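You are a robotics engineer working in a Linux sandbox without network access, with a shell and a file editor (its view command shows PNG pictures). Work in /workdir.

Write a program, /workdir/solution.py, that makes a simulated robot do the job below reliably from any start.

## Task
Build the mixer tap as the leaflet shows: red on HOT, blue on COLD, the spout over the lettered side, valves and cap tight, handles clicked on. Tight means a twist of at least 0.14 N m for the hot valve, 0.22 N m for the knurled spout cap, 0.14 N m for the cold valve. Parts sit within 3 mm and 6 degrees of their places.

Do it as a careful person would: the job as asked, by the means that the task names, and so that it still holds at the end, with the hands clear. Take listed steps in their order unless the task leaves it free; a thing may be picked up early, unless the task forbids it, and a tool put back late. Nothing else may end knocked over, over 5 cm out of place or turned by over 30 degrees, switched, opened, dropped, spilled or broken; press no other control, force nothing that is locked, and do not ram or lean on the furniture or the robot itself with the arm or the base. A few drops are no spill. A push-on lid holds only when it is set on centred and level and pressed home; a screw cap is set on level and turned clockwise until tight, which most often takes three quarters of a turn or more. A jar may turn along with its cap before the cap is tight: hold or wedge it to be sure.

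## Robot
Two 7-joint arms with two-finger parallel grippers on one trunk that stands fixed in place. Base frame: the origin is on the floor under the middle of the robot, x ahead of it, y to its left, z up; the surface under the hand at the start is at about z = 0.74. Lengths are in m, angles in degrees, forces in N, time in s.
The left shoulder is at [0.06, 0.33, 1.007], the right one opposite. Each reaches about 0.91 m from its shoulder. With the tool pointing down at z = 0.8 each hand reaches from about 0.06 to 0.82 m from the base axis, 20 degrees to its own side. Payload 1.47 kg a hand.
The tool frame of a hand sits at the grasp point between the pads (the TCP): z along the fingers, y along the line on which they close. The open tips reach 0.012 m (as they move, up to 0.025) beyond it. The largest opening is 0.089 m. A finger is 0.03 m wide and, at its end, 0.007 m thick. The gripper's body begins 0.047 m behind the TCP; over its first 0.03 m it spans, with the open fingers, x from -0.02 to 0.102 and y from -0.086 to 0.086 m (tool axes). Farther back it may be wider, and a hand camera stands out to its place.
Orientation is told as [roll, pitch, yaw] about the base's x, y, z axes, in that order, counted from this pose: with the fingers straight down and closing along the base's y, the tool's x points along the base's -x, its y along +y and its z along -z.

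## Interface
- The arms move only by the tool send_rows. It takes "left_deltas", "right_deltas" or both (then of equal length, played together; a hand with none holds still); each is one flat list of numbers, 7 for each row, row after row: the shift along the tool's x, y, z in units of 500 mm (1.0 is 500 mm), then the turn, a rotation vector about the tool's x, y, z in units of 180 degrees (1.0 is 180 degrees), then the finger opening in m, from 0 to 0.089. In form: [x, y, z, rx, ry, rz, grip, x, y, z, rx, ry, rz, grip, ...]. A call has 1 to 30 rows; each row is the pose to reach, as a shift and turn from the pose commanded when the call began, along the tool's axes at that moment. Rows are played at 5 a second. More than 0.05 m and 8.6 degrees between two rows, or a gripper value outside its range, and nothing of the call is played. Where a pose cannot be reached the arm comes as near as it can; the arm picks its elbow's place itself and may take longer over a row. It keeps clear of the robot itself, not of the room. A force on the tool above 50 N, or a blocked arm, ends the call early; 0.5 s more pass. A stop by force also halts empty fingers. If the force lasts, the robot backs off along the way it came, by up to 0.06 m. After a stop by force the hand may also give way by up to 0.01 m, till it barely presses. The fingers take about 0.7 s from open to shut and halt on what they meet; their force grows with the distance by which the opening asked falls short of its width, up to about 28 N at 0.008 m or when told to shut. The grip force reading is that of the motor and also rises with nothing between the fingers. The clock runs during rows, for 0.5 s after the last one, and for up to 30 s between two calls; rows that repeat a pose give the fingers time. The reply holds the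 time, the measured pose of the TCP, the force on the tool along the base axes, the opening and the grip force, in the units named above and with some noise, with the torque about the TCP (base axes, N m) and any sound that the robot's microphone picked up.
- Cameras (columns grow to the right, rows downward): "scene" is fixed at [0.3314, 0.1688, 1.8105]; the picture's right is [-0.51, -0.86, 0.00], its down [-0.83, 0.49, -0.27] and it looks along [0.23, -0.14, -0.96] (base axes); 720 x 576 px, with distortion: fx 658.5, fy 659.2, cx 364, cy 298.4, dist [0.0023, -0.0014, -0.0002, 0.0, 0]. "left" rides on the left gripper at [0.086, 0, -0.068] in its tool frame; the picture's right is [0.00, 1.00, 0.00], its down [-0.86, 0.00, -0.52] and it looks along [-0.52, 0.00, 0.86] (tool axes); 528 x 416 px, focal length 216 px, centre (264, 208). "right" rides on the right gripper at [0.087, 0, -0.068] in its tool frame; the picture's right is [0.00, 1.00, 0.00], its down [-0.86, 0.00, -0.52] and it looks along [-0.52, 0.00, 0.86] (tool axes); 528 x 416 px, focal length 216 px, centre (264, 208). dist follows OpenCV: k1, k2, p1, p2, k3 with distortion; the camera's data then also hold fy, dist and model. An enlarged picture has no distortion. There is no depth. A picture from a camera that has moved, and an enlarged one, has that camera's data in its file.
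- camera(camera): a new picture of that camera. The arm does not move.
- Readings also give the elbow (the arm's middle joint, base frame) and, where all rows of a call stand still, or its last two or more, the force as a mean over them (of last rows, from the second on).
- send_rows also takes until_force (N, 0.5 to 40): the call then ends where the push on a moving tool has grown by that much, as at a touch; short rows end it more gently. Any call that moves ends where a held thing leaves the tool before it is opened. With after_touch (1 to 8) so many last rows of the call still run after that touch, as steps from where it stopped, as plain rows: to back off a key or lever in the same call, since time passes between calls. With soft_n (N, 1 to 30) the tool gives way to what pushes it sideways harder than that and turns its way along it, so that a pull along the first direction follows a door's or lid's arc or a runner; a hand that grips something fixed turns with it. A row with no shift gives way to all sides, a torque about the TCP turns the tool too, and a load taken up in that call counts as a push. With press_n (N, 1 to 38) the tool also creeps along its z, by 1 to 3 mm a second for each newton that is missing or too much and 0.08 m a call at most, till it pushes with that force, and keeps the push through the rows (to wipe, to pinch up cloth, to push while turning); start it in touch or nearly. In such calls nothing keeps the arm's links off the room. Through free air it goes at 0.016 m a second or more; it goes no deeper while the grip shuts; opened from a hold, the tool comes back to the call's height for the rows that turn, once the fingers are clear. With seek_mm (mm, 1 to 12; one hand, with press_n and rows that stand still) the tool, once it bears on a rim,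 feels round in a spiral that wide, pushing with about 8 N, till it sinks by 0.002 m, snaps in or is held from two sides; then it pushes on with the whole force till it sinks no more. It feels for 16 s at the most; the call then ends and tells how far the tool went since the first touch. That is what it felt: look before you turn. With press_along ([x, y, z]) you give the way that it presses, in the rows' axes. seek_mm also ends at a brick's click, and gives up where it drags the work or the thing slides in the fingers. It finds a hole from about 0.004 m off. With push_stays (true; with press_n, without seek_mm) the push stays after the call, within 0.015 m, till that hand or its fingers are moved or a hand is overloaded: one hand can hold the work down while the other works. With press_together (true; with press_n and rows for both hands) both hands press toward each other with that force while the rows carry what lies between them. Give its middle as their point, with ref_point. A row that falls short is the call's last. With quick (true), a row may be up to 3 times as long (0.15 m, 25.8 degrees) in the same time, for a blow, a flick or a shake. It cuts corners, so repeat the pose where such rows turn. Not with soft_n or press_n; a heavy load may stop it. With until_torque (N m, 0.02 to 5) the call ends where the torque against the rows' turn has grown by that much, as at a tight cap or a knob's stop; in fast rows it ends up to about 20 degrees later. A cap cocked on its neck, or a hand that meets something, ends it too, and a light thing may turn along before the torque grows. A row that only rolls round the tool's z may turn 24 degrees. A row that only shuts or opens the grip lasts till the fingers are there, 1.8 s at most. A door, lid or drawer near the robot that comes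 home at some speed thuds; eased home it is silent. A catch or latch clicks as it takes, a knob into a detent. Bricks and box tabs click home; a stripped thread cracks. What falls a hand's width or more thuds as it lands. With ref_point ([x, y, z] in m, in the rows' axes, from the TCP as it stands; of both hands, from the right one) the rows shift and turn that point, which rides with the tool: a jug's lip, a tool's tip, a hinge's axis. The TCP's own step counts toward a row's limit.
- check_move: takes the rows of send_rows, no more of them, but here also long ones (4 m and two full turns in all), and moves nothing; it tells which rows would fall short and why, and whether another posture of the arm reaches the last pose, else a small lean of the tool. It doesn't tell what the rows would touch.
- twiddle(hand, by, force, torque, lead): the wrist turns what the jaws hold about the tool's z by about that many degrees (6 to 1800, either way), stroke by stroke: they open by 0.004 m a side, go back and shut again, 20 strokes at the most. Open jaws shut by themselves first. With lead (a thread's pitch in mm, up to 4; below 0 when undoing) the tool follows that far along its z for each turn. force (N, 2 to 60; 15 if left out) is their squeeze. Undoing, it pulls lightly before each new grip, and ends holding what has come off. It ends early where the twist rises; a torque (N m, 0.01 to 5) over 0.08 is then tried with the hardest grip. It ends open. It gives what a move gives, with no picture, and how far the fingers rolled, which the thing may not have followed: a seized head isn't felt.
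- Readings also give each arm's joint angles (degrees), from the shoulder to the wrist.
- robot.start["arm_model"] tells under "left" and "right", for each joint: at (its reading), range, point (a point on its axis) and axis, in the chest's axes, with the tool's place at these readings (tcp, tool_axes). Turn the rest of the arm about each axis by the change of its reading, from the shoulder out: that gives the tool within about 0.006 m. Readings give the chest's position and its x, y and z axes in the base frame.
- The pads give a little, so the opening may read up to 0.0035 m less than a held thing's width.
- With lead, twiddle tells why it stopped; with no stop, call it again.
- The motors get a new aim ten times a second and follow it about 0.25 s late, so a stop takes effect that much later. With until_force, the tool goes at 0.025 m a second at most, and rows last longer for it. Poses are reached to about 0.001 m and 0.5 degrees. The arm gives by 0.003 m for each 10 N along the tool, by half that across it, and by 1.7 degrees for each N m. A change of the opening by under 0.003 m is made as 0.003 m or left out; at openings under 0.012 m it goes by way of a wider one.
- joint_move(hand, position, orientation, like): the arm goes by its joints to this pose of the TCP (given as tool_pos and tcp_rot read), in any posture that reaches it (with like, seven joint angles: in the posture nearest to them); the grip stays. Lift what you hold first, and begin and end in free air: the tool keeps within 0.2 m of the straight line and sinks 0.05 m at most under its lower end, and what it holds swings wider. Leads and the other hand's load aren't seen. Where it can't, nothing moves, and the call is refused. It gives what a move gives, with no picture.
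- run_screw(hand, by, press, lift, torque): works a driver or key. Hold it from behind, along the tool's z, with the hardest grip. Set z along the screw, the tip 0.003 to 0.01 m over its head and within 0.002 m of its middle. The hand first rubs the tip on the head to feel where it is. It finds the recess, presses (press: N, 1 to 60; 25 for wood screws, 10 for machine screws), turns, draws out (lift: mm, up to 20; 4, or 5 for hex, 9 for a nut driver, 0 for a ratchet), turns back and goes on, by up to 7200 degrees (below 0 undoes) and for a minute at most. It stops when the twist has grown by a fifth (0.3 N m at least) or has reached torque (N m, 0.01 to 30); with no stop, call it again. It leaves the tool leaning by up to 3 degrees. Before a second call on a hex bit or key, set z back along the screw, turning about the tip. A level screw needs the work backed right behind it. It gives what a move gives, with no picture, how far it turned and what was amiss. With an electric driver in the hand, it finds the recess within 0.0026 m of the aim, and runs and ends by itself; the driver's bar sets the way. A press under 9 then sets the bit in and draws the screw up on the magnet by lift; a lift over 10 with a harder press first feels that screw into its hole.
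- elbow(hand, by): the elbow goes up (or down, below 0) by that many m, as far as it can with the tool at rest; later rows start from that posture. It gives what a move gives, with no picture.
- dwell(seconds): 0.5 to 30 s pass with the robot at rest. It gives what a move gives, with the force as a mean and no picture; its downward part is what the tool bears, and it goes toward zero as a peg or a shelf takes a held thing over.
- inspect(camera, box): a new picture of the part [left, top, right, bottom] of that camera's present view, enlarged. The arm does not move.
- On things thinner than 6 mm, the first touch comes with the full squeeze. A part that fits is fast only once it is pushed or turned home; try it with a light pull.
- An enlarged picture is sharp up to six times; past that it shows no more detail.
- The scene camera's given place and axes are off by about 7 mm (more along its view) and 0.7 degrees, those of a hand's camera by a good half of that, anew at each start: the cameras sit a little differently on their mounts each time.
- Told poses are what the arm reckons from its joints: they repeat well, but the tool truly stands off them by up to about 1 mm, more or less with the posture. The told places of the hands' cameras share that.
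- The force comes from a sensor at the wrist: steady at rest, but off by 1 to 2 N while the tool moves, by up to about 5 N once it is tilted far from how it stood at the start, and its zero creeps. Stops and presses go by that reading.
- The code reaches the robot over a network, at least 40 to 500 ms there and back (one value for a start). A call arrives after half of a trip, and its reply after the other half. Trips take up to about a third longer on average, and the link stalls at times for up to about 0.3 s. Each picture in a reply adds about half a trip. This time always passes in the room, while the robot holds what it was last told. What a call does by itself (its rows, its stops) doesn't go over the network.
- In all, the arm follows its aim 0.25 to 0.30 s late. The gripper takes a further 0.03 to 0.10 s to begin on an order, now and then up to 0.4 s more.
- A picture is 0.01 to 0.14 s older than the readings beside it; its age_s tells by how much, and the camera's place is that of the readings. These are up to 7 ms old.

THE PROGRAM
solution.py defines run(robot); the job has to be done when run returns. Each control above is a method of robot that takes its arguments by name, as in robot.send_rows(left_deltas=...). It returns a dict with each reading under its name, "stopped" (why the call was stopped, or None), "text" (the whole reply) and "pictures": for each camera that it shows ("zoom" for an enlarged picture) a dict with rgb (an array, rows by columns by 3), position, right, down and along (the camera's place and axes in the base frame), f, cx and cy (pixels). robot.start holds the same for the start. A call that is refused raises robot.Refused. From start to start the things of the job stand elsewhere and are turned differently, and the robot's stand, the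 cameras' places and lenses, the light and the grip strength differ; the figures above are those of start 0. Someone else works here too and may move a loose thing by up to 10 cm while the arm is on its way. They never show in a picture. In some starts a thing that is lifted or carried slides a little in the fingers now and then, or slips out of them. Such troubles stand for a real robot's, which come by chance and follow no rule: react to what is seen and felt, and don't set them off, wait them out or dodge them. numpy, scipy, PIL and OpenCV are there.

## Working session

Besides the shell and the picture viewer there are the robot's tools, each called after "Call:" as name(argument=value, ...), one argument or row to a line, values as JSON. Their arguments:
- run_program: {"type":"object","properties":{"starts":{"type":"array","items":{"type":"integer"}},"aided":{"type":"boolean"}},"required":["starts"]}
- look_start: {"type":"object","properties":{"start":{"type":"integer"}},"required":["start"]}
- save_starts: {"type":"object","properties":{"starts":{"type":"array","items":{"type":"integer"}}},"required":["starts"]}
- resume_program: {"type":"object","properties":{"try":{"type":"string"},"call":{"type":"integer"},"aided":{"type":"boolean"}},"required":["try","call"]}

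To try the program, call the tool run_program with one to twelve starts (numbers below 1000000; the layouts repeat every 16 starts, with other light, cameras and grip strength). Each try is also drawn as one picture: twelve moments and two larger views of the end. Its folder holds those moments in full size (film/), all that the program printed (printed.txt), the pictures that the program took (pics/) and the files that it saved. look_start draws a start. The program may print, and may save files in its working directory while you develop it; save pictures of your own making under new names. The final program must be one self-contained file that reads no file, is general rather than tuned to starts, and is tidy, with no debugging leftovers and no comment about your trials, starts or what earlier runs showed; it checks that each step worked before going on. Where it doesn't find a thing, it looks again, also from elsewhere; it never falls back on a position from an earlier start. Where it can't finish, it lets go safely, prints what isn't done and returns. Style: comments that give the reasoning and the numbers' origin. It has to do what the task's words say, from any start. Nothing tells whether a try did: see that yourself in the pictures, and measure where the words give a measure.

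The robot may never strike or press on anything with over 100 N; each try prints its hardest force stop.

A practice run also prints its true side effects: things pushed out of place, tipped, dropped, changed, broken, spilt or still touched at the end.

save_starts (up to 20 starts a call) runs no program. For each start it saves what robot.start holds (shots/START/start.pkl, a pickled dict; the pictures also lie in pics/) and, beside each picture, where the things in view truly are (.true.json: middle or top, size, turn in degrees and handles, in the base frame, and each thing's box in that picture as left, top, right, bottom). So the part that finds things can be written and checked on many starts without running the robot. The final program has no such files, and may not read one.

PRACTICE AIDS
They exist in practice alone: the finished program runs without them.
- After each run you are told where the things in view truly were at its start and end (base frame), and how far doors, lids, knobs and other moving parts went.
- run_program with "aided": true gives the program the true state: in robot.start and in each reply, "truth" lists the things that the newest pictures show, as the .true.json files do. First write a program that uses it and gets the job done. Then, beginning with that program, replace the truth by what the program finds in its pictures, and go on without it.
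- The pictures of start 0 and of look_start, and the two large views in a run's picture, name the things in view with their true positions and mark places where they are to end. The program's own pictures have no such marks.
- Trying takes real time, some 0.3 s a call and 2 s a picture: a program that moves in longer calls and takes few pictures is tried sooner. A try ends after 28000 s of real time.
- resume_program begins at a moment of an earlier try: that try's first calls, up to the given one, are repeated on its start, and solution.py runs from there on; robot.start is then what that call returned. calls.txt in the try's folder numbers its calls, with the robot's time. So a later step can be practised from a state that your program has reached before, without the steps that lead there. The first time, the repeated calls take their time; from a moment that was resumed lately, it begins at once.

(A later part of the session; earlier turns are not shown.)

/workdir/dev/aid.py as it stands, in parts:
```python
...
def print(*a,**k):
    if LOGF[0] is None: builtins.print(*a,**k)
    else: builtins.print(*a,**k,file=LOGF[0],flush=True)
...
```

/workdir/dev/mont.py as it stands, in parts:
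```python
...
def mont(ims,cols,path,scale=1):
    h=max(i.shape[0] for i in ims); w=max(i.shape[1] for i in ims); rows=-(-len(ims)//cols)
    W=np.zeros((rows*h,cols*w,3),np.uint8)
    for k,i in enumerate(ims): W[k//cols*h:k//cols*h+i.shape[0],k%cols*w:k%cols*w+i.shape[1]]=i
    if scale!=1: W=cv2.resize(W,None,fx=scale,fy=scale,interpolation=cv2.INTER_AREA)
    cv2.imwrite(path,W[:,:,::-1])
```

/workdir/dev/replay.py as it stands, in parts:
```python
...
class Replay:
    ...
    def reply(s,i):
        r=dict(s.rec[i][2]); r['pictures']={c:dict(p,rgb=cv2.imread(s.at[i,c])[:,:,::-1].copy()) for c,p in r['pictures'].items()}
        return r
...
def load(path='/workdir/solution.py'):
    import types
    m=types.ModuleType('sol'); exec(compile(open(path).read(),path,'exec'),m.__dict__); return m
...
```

```bash
cd /workdir; cat dev/aid.py dev/aid2.py dev/x2.py dev/replay.py dev/off.py dev/t2.py dev/t3.py dev/t4.py dev/calls.py dev/build.py
```

```text
# ---- development helpers (not part of the final program)
import pickle, time, traceback
import builtins, sys
LOGF=[None]
def print(*a,**k):
    if LOGF[0] is None: builtins.print(*a,**k)
    else: builtins.print(*a,**k,file=LOGF[0],flush=True)
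class Recorder:
    def __init__(s, robot):
        s.r=robot; s.Refused=robot.Refused; s.start=robot.start; s.log=[]; s.last=robot.start
    def __getattr__(s,name):
        def call(**k):
            r=getattr(s.r,name)(**k)
            d=dict(r); d['pictures']={c:{a:b for a,b in p.items() if a!='rgb'} for c,p in r.get('pictures',{}).items()}
            s.log.append((name,k,d))
            if 'left_tool_pos' in r: s.last=r
            return r
        return call
    def dump(s):
        pickle.dump((s.start,s.log),open('log.pkl','wb'))
def fmt(P): return 't'+str(np.round(P[:3,3],2).tolist())+' r'+str(np.round(turn_of(P),1).tolist())
def state(arm,tag=''):
    L,h=arm.reply,arm.side
    extra=[l for l in L['text'].split('\n') if not l.startswith(('t:','left_','right_','chest','left joints','right joints','stopped'))]
    print(f"#{len(getattr(arm.robot,'log',[]))} {tag} t={L['t']} p={np.round(arm.pose[:3,3],1).tolist()} r={L[h+'_tcp_rot']} F={L[h+'_wrist_force']} T={L[h+'_torque']} w={arm.width:.1f} gf={L[h+'_grasp_force']} stop={L['stopped']}",*extra)
def truth_bodies(truth):
    out=[]
    for t in truth:
        if 'yaw' not in t: continue
        n=t['name']; c=np.array(t['centre'])*1000; yaw=t['yaw']; tilt=t['tilt']; foot=t['foot_top_z'][0]*1000
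        colour='red' if n.startswith('hot') else 'blue' if n.startswith('cold') else None
        key=[k for k in ('deck','base ring','shroud','glide ring','neck spout','valve','handle','cap','tray','leaflet') if n.endswith(k)]
        if not key: continue
        k=key[0].replace('neck ','')
        if k=='valve' and tilt>20: P=shift(*c)@turn(z=yaw-90)@turn(y=tilt)@turn(z=90)@shift(z=-28)
        elif k=='spout': P=shift(c[0],c[1],foot)@turn(z=yaw-90)@shift(x=-55)
        elif k=='leaflet':
            P=shift(c[0],c[1],TABLE)@turn(z=wrapped(yaw+90,180))@shift(x=-96)
        else: P=shift(c[0],c[1],foot)@turn(z=yaw)
        out.append(Body(SHAPES[k],P,k,colour))
    return out
def run(robot):
    robot=Recorder(robot); LOGF[0]=open('log.txt','w')
    try: go(robot)
    except Exception:
        print(traceback.format_exc()); builtins.print(traceback.format_exc()[-300:])
    finally: robot.dump()
# ---- development: aided survey, logging
ZONES=(('left',(600,440)),('left',(560,120)),('right',(600,-210)))
def aided_survey(job):
    robot=job.robot; T={}; job.park(job.right)
    def take(r):
        for b in truth_bodies(r.get('truth',[])): T[b.name,tuple(np.round(b.pose[:2,3]/5))]=b
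    take(robot.start); job.deck=[b for b in T.values() if b.name=='deck'][0]
    L,R=job.left,job.right
    V=[v for yaw,d in ((70,300),(160,235),(250,270)) for v in job.look_at_deck(L,yaw,d)]
    d=fit(job.deck,V[::4],(8,5,3,2,1.5),STANDING,calibrate=L); job.deck=fit(d,V,(2,1,1,.7),STANDING,calibrate=L)
    print('deck',fmt(job.deck.pose),'left',fmt(L.correction))
    for side,c in ZONES:
        arm=getattr(job,side); c=np.array([*c,TABLE])
        for yaw in (90,270):
            job.travel(arm,arm.aim(c,bearing(c-arm.shoulder)+yaw*arm.sign,380,25))
            take(robot.camera(camera=side))
            if TILES:
              for t in grid((-120,120),(-120,120),(0,)): arm.view(c+t+grid((-145,145),(-145,145),(0,)))
    V=[]
    for dy,back,z in ((-70,620,930),(-290,620,900),(-90,500,1000)):
        out=unit((job.deck.middle-R.shoulder)*(1,1,0)); p=R.shoulder+out*min(back,length((job.deck.middle-R.shoulder)[:2])-100); p[2]=z
        job.travel(R,tool_pose(p,bearing(out)+dy))
        V.append(R.view(surround(job.deck)))
        V+=[R.view(apply(job.site(f),grid((-30,30),(-30,30),(33,top)))) for f,top in (('red',70),('post',110),('blue',70))]
    pr=(.3,.3,.02,.02,.02,.05)
    fit(job.deck,V[::4],(12,8,5,3,2,1.5),pr,calibrate=R); d=fit(job.deck,V,(2,1.5,1,1),pr,calibrate=R)
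    print('right',fmt(R.correction),merit(d,V))
    B=list(T.values())
    job.fixtures=[b for b in B if b.name in('tray','leaflet')]
    job.fixtures+=[Body(SHAPES['collar'],b.pose@shift(0,-75,4),'collar') for b in job.fixtures if b.name=='tray']
    job.loose=[b for b in B if b.name in WAIST]
    for b in job.loose:
        if b.tilt<4: b.pose[2,3]=job.floor(b.middle)
    print([(b.name,b.pose[:2,3].round().tolist()) for b in job.fixtures+job.loose])
TILES=True
def spy(cls,name,after):
    f=getattr(cls,name)
    def g(*a,**k):
        r=f(*a,**k); after(r,*a,**k); return r
    setattr(cls,name,g)
def _send(r,arm,poses,grips=None,**o):
    if o or r: state(arm,str(o))
spy(Arm,'send',_send)
spy(Arm,'set_grip',lambda r,arm,w: state(arm,f'grip {w:.0f}'))
spy(Handler,'plan',lambda r,s,arm,part,goals,leans,*a,**k: print('plan',arm.side,part.name,part.colour,leans[0],round(r.score,2), (r.hold.spare,np.round(yaw_and_lean(part.pose@r.hold.pose)[1]).tolist(),r.goal[:2,3].round().tolist()) if r.arm else ''))
_fit=fit
def fit(body,views,reaches,prior,others=(),*a,**k):
    r=_fit(body,views,reaches,prior,others,*a,**k)
    d=shift(*-r.shape.middle)@inverse(body.pose)@r.pose@shift(*r.shape.middle)
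    print(f'   fit #{len(views[0].arm.robot.log)}',r.name,fmt(d),round(merit(r,views,others),2)); return r
STEPS=14; UPTO=.8
def go(robot):
    job=Handler(robot); L=job.left; aided_survey(job)
    def install(name,colour,fitting,home,entry,yaws,tips=None):
        part=max([b for b in job.loose if b.name==name and b.colour==colour],key=lambda b:b.middle[1])
        goals=[job.site(fitting,home)@turn(z=a) for a in yaws]
        ok=lambda tool:True
        if tips:
            lo,hi=job.sweep(part,fitting,tips); print('sweep',lo,hi); ok=lambda tool:abs(wrapped(yaw_and_lean(tool)[0]-hi+35))<30
        for _ in range(4):
            p=job.plan(L,part,goals,(0,),allowed=ok) if part.tilt<4 else job.plan(L,part,goals,(-11,11),allowed=ok) if part.tilt<30 else Plan(0)
            if p.score>.1: break
            job.relay(part)
        job.pick(L,part,p.hold); goal=job.offer(part,fitting,p.goal,entry)
        c=inverse(L.pose)@part.pose; print(name,'touch at',fmt(inverse(goal)@part.pose))
        for F in (7,14,22,30):
            if (inverse(goal)@part.pose)[2,3]<1 or (name=='handle' and F>7): break
            L.send([L.pose]*8,press_n=F); part.pose=L.pose@c; print(name,'pressed to',F,fmt(inverse(goal)@part.pose))
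        return part,goal
    def check(part,goal):
        job.let_go(L,part); v=L.view(surround(part,12)); o=job.others(part)
        f=fit(search(spun(part),[v],grid([0],[0],steps(8,1)),1,o),[v],(2,1.5,1,.7),(1,1,3,1,1,20),o)
        print('==>',part.name,fmt(inverse(goal)@f.pose),'z',f.pose[2,3]-TABLE); part.pose=f.pose
    R=range(0,360,15)
    for k in ('red','blue'):
        p,g=install('base ring',None,k,33,25,R); check(p,g); job.mount(p)
    for k in ('red','blue'):
        p,g=install('valve',k,k,46.5,11.5,R,60.5); job.screw(p,k,60.5,.14); p.pose=shift(z=-4)@g; check(p,g); job.mount(p)
    for k in ('red','blue'):
        p,g=install('shroud',None,k,45,54,R); check(p,g); job.mount(p)
    for k in ('red','blue'):
        p,g=install('handle',k,k,81,18,(0,90,180,270)); check(p,g)
        yaw=yaw_and_lean(L.pose)[0]; L.grip=0; top=p.pose[2,3]+28+24.3
        L.move(tool_pose((*g[:2,3],top+25),yaw)); L.set_grip(0); L.feel(tool_pose((*g[:2,3],top-12),yaw),force=4)
        for F in (8,14,20,26,32,38):
            L.send([L.pose]*6,press_n=F); print('top at',F,L.pose[2,3]-24.3-TABLE); 
            if 'click' in L.reply['text']: print(L.reply['text'][-300:],L.reply.keys()); break
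        L.move(shift(z=20)@L.pose,stride=5); L.set_grip(60); check(p,g); job.mount(p)
    p,g=install('glide ring',None,'post',41,67,R); check(p,g); job.mount(p)
    p,g=install('spout',None,'post',50,58,(-90,)); check(p,g); job.mount(p)
    p,g=install('cap',None,'post',98,10,R,97.5); job.screw(p,'post',97.5,.22); check(p,g); job.mount(p)
    job.park(L); robot.camera(camera='scene')
"""Replay a recorded run offline:  from replay import *; rb=Replay('runs/005_start0')"""
import sys,pickle,glob,os,time
import numpy as np, cv2
sys.path.insert(0,'/workdir/dev')
from mont import mont
class End(BaseException): pass
class Replay:
    class Refused(Exception): pass
    def __init__(s,run):
        s.start,s.rec=pickle.load(open(f'{run}/log.pkl','rb')); s.i=0; s.run=run
        s.files=sorted([f for f in glob.glob(f'{run}/pics/*.png') if not os.path.basename(f).startswith('000_')],key=lambda f:int(os.path.basename(f).split('_')[0]))
        s.at={}; k=0
        for i,(n,a,r) in enumerate(s.rec):
            for c in r.get('pictures',{}): s.at[i,c]=s.files[k]; k+=1
    def reply(s,i):
        r=dict(s.rec[i][2]); r['pictures']={c:dict(p,rgb=cv2.imread(s.at[i,c])[:,:,::-1].copy()) for c,p in r['pictures'].items()}
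        return r
    def __getattr__(s,name):
        def call(**k):
            # moves may differ in number: skip ahead to the next recorded call of this kind, but never past a picture
            if s.i>=len(s.rec): raise End()
            if name=='inspect':
                while s.i<len(s.rec) and s.rec[s.i][0]!='inspect': s.i+=1
                if s.i>=len(s.rec): raise End()
            elif s.rec[s.i][0]=='inspect':
                j=s.i
                while s.rec[j][0]=='inspect': j-=1
                return s.reply(j)
            s.i+=1
            return s.reply(s.i-1)
        return call
def load(path='/workdir/solution.py'):
    import types
    m=types.ModuleType('sol'); exec(compile(open(path).read(),path,'exec'),m.__dict__); return m
def draw(view,bodies,others=(),label=''):
    im=np.ascontiguousarray(view.rgb.copy())
    for b in bodies:
        p,t=view.edges(b,[o for o in others if o is not b])
        if not len(p): continue
        for (u,v),s in zip(view.project(p)[0],view.shows(p)):
            if abs(u)<3000 and abs(v)<3000: cv2.circle(im,(int(round(u*16)),int(round(v*16))),20,(0,255,0) if s else (255,0,255),-1,cv2.LINE_AA,4)
    cv2.putText(im,label,(4,18),0,.6,(255,255,0),2)
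    return im
def spy_fit(m,rb,ims):
    fit=m.fit
    def f(body,views,reaches,prior,others=(),*a,**k):
        r=fit(body,views,reaches,prior,others,*a,**k)
        ims.append((rb.i,r.name,draw(views[-1],[r],others,f'#{rb.i} {r.name}'))); return r
    m.fit=f
import sys,pickle,time
sys.path.insert(0,'/workdir/dev')
from core import *
from mont import mont
class FakeRobot:
    def __init__(s,start): s.start=start
def load_start(n): return pickle.load(open(f'/workdir/shots/{n}/start.pkl','rb'))
def mkview(arm,pic,width=89):
    pose=camera_pose(pic)@inverse(arm.mount)
    arm.reply=dict(arm.reply)
    arm.reply[arm.side+'_tool_pos']=pose[:3,3]/1000
    arm.reply[arm.side+'_tcp_rot']=Rotation.from_matrix((pose@DOWN)[:3,:3]).as_euler('xyz',degrees=True)
    arm.reply[arm.side+'_gripper_width']=width/1000
    return View(pic,arm)
def draw(view,bodies,others=(),scale=1):
    im=cv2.resize(view.rgb,None,fx=scale,fy=scale,interpolation=cv2.INTER_CUBIC) if scale!=1 else view.rgb.copy()
    im=np.ascontiguousarray(im)
    for b in bodies:
        p,t=view.edges(b,[o for o in others if o is not b])
        if not len(p): continue
        sh=view.shows(p)
        for (u,v),s in zip((view.project(p)[0]+.5)*scale-.5,sh):
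            if abs(u)<3000 and abs(v)<3000: cv2.circle(im,(int(round(u*16)),int(round(v*16))),18,(0,255,0) if s else (255,0,255),-1,cv2.LINE_AA,4)
    return im
def fmt(P): return 't'+str(np.round(P[:3,3],2))+' r'+str(np.round(turn_of(P),2))
from replay import *
import io,contextlib
run=sys.argv[1]; lo,hi=int(sys.argv[2]),int(sys.argv[3])
rb=Replay(run); m=load(sys.argv[4] if len(sys.argv)>4 else run+'/solution.py'); ims=[]; spy_fit(m,rb,ims)
try:
    with contextlib.redirect_stdout(io.StringIO()): m.go(m.Recorder(rb))
except BaseException as e: print(repr(e))
d={}
for i,n,im in ims:
    if lo<=i<=hi: d[i,n]=im
print(list(d))
mont(list(d.values())[-16:],4,'/workdir/pics/a.png',.75)
from replay import *
import io,contextlib,cProfile,pstats
rb=Replay(sys.argv[1]); m=load()
try: m.go(m.Recorder(rb))
except BaseException as e: print(repr(e))
from off import *
from replay import Replay
rb=Replay('/workdir/runs/008_start0'); A={s:Arm(rb,s) for s in ('left','right')}
A['left'].correction=shift(3.81,1.48,8.7)@turn(-.3,-.2,-.4); A['right'].correction=shift(1.49,2.97,-.42)@turn(.1,.4,.1)
V=[mkview(A[c],rb.reply(i)['pictures'][c]) for (i,c) in rb.at if c in('left','right')]
V+=[mkview(A[c],rb.start['pictures'][c]) for c in A]
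from scipy.optimize import least_squares
def leaf(w,h):
    s=Shape().box((0,-w/2,0),(3,w/2,h),turn(y=28),pitch=100)
    return s.polygon(apply(turn(y=28),[(0,-w/2,0),(0,w/2,0),(0,w/2,h),(0,-w/2,h)]),30)
for w,h in ((420,300),(420,297),(426,300),(430,300),(424,304)):
    b=Body(leaf(w,h),shift(844,108,740)@turn(z=1))
    b=fit(b,V,(20,15,10,8,5,4,3,3),(30,30,5,.1,10,5)); print(w,h,fmt(b.pose),merit(b,V),support(b,V,np.zeros((1,3)),2))
    if w==420 and h==300: B=b
T=[fit(Body(SHAPES['tray'],P),V,(8,5,3,3),STANDING) for P in (shift(621,-209,740)@turn(z=-82),shift(618,407,740)@turn(z=-96))]
for t in T: print(fmt(t.pose),support(t,V,np.zeros((1,3)),2))
mont([draw(v,[B]+T) for v in V[2:]],3,'/workdir/pics/a.png',.9)
import sys,pickle,numpy as np
st,rec=pickle.load(open(sys.argv[1]+'/log.pkl','rb'))
a=int(sys.argv[2]); b=int(sys.argv[3]) if len(sys.argv)>3 else len(rec)
if a<0: a+=len(rec)
for i,(n,k,r) in enumerate(rec):
    if not a<=i+1<=b: continue
    if 'left_tool_pos' not in r: print(i+1,n); continue
    h=k.get('hand') or ('right' if 'right_deltas' in k else 'left'); rows=len(k.get(h+'_deltas',[]))//7
    o={x:y for x,y in k.items() if 'deltas' not in x}
    print(i+1,r['t'],h[0],n if n!='send_rows' else rows,o or '',(np.array(r[h+'_tool_pos'])*1000).round(1).tolist(),r[h+'_tcp_rot'],'F',r[h+'_wrist_force'],'T',r[h+'_torque'][2],'w',round(r[h+'_gripper_width']*1000,1),'q',np.round(r[h+'_joint angles']).astype(int).tolist(),(r['stopped'] or '')[:90])
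import sys,glob
s=''.join(open(f).read() for f in sorted(glob.glob('/workdir/dev/src/*.py')))
open('/workdir/dev/core.py','w').write(s)
for f in sys.argv[1:]: s+='\n'+open(f).read()
open('/workdir/solution.py','w').write(s)
```

View /workdir/start0/pics/000_scene.png

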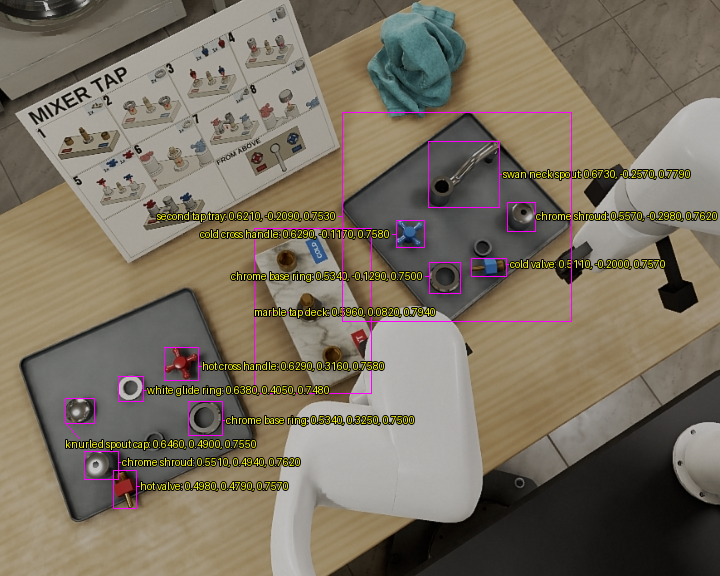

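```bash
cd /workdir; cat dev/mont.py; ls runs/010_start19 runs/010_start19/pics | head -70 | tr '\n' ' '; cd dev; python3 - <<'E'
from replay import *
rb=Replay('/workdir/runs/010_start19')
ims=[rb.reply(i)['pictures'][c]['rgb'] for (i,c) in rb.at if c in('left','right')]
ims+=[rb.start['pictures'][c]['rgb'] for c in ('left','right')]
z=[rb.reply(i)['pictures'][c]['rgb'] for (i,c) in list(rb.at)[13:17]]
mont(ims+z,4,'/workdir/pics/a.png',.8)
E
```

```text
import numpy as np, cv2
def mont(ims,cols,path,scale=1):
    h=max(i.shape[0] for i in ims); w=max(i.shape[1] for i in ims); rows=-(-len(ims)//cols)
    W=np.zeros((rows*h,cols*w,3),np.uint8)
    for k,i in enumerate(ims): W[k//cols*h:k//cols*h+i.shape[0],k%cols*w:k%cols*w+i.shape[1]]=i
    if scale!=1: W=cv2.resize(W,None,fx=scale,fy=scale,interpolation=cv2.INTER_AREA)
    cv2.imwrite(path,W[:,:,::-1])
runs/010_start19: calls.txt film film.png log.pkl log.txt pics printed.txt solution.py  runs/010_start19/pics: 000_left.json 000_left.png 000_right.json 000_right.png 000_scene.json 000_scene.png 005_zoom.json 005_zoom.png 006_zoom.json 006_zoom.png 007_zoom.json 007_zoom.png 008_zoom.json 008_zoom.png 010_zoom.json 010_zoom.png 011_zoom.json 011_zoom.png 013_zoom.json 013_zoom.png 014_zoom.json 014_zoom.png 016_zoom.json 016_zoom.png 017_zoom.json 017_zoom.png 018_zoom.json 018_zoom.png 019_zoom.json 019_zoom.png 023_left.json 023_left.png 024_zoom.json 024_zoom.png 025_zoom.json 025_zoom.png 026_zoom.json 026_zoom.png 027_zoom.json 027_zoom.png 030_left.json 030_left.png 031_zoom.json 031_zoom.png 032_zoom.json 032_zoom.png 033_zoom.json 033_zoom.png 034_zoom.json 034_zoom.png 038_left.json 038_left.png 039_zoom.json 039_zoom.png 040_zoom.json 040_zoom.png 041_zoom.json 041_zoom.png 042_zoom.json 
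```

View /workdir/pics/a.png

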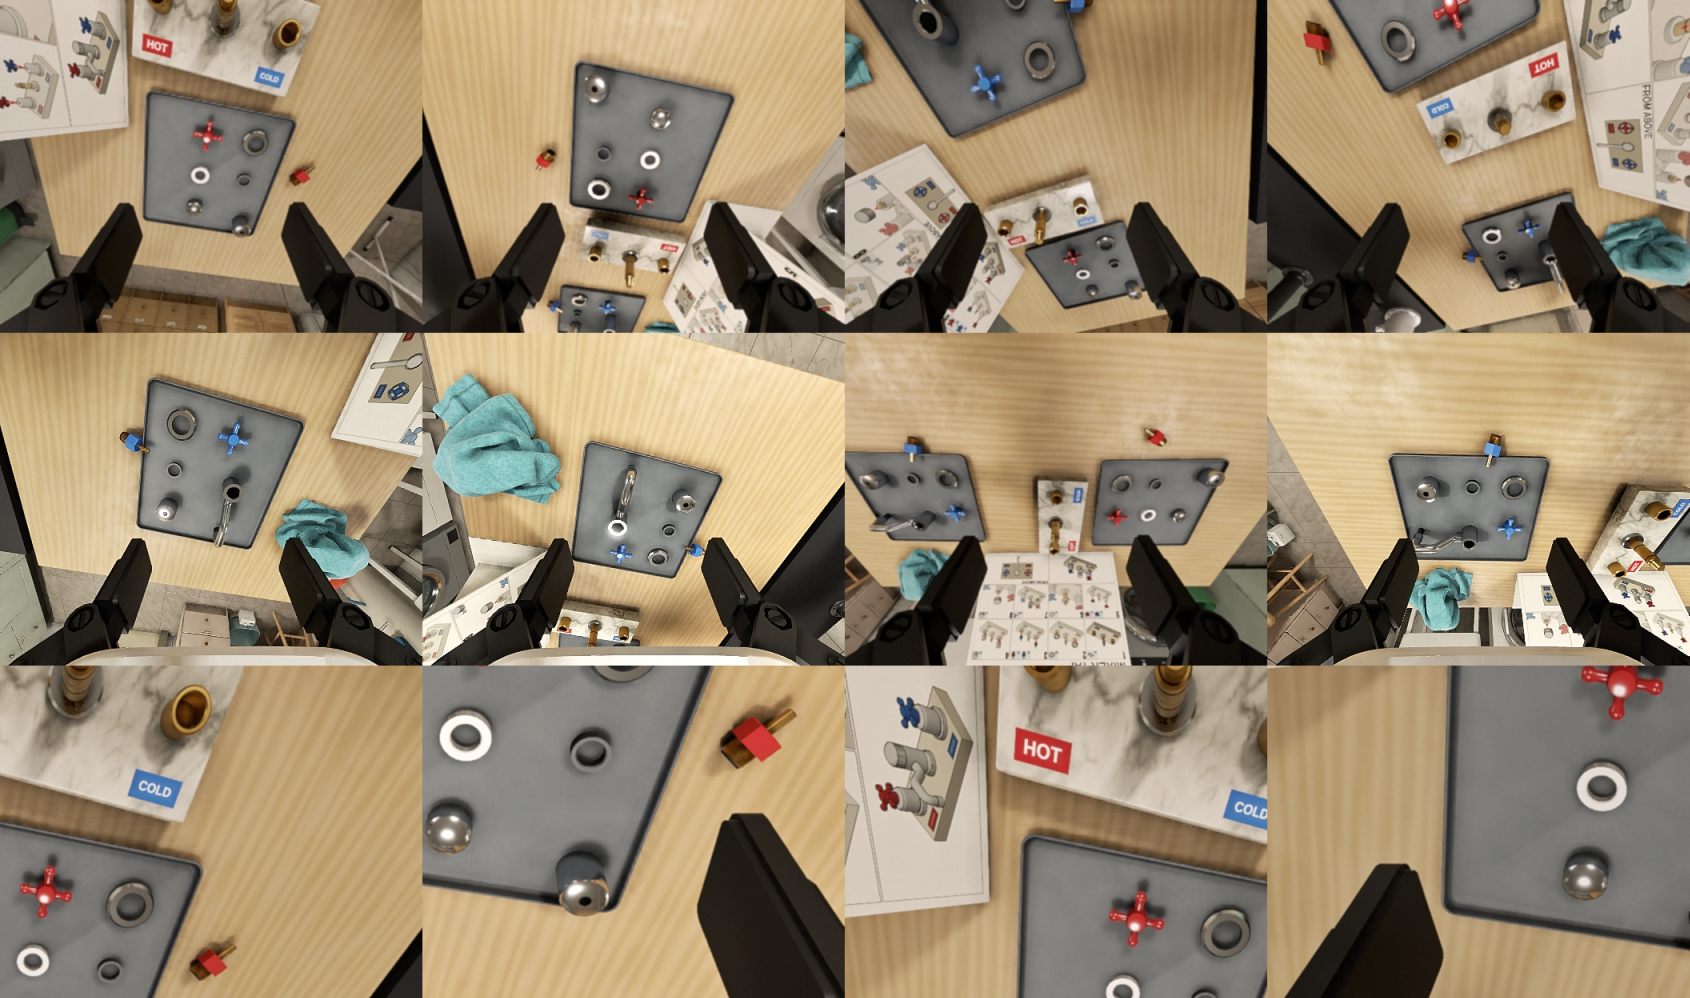

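```bash
cd /workdir; cat > dev/tr.py <<'E'
import json,glob,numpy as np
def truth(n):
    T={}
    for f in sorted(glob.glob(f'/workdir/shots/{n}/pics/*.true.json')+glob.glob(f'/workdir/shots/{n}/*.true.json')):
        d=json.load(open(f)); d=d if isinstance(d,list) else d.get('things',d)
        for t in d:
            if 'centre' in t: T[t['name'],tuple(np.round(np.array(t['centre'][:2])*200))]=t
    return list(T.values())
E
cd dev; python3 - <<'E'
from tr import *
print(truth(3)[0])
for n in range(16):
    T=truth(n); s=f'{n}: '
    for t in T:
        c=np.round(np.array(t['centre'])*1000).astype(int).tolist()
        if t.get('tilt',0)>2 and 'leaf' not in t['name'] or 'deck' in t['name'] or ('shroud' in t['name'] and c[2]!=762): s+=f"{t['name'].split()[-1] if 'valve' not in t['name'] else t['name'][0]+'v'}{c} t{t.get('tilt'):.0f} y{t.get('yaw'):.0f}; "
    print(s,len(T))
E
```

```text
{'name': 'marble tap deck', 'centre': [0.633, 0.215, 0.794], 'size': [0.25, 0.12, 0.108], 'yaw': 177.0, 'tilt': 0, 'foot_top_z': [0.74, 0.848], 'box': [196, 234, 337, 397]}
0: deck[596, 82, 794] t0 y-5; hv[498, 479, 757] t87 y-96; cv[511, -200, 757] t90 y156;  13
1: deck[634, 200, 794] t0 y-83; shroud[488, 598, 758] t0 y157; hv[582, 555, 757] t90 y124; cv[384, -55, 753] t90 y-31;  13
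2: deck[615, 229, 794] t0 y-15; hv[542, 497, 757] t89 y22; cv[539, -79, 758] t90 y-62;  13
3: deck[633, 215, 794] t0 y177; hv[411, 419, 753] t90 y-33; cv[434, -120, 756] t77 y74;  13
4: deck[688, 168, 794] t0 y151; hv[443, 436, 753] t90 y84; cv[628, -137, 757] t90 y97;  13
5: deck[624, 162, 794] t0 y-178; shroud[485, 367, 758] t0 y-160; hv[475, 450, 753] t90 y-31; cv[521, -186, 757] t90 y-68;  13
6: deck[692, 200, 794] t0 y-107; hv[486, 478, 756] t77 y70; cv[451, -34, 753] t90 y149;  12
7: deck[597, 205, 794] t0 y53; shroud[390, 437, 758] t0 y-34; hv[380, 552, 753] t90 y-67; cv[452, -48, 753] t90 y-19;  13
8: deck[553, 89, 794] t0 y17; hv[525, 450, 757] t90 y-47; cv[426, -145, 753] t90 y-174;  13
9: deck[581, 195, 794] t0 y-38; hv[487, 452, 753] t90 y-9; cv[496, -52, 756] t77 y80;  13
10: deck[635, 104, 794] t0 y8; hv[515, 423, 757] t90 y136; cv[447, -165, 753] t90 y-14;  13
11: deck[656, 234, 794] t0 y-158; shroud[364, 474, 758] t0 y-113; hv[552, 597, 757] t90 y50; cv[451, -50, 753] t90 y174;  13
12: deck[609, 167, 794] t0 y-175; shroud[435, 557, 758] t0 y4; hv[499, 547, 757] t90 y-176; cv[406, -152, 753] t90 y22;  15
13: deck[594, 152, 794] t0 y-95; shroud[395, 392, 758] t0 y170; hv[490, 557, 757] t90 y167; cv[454, -182, 756] t78 y69;  15
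14: deck[655, 56, 794] t0 y-165; shroud[486, 448, 758] t0 y78; hv[575, 451, 757] t90 y142; cv[472, -198, 753] t90 y165;  14
15: deck[577, 58, 794] t0 y4; shroud[339, 294, 758] t0 y137; hv[424, 302, 753] t90 y-22; cv[504, -243, 757] t90 y-48;  14
```

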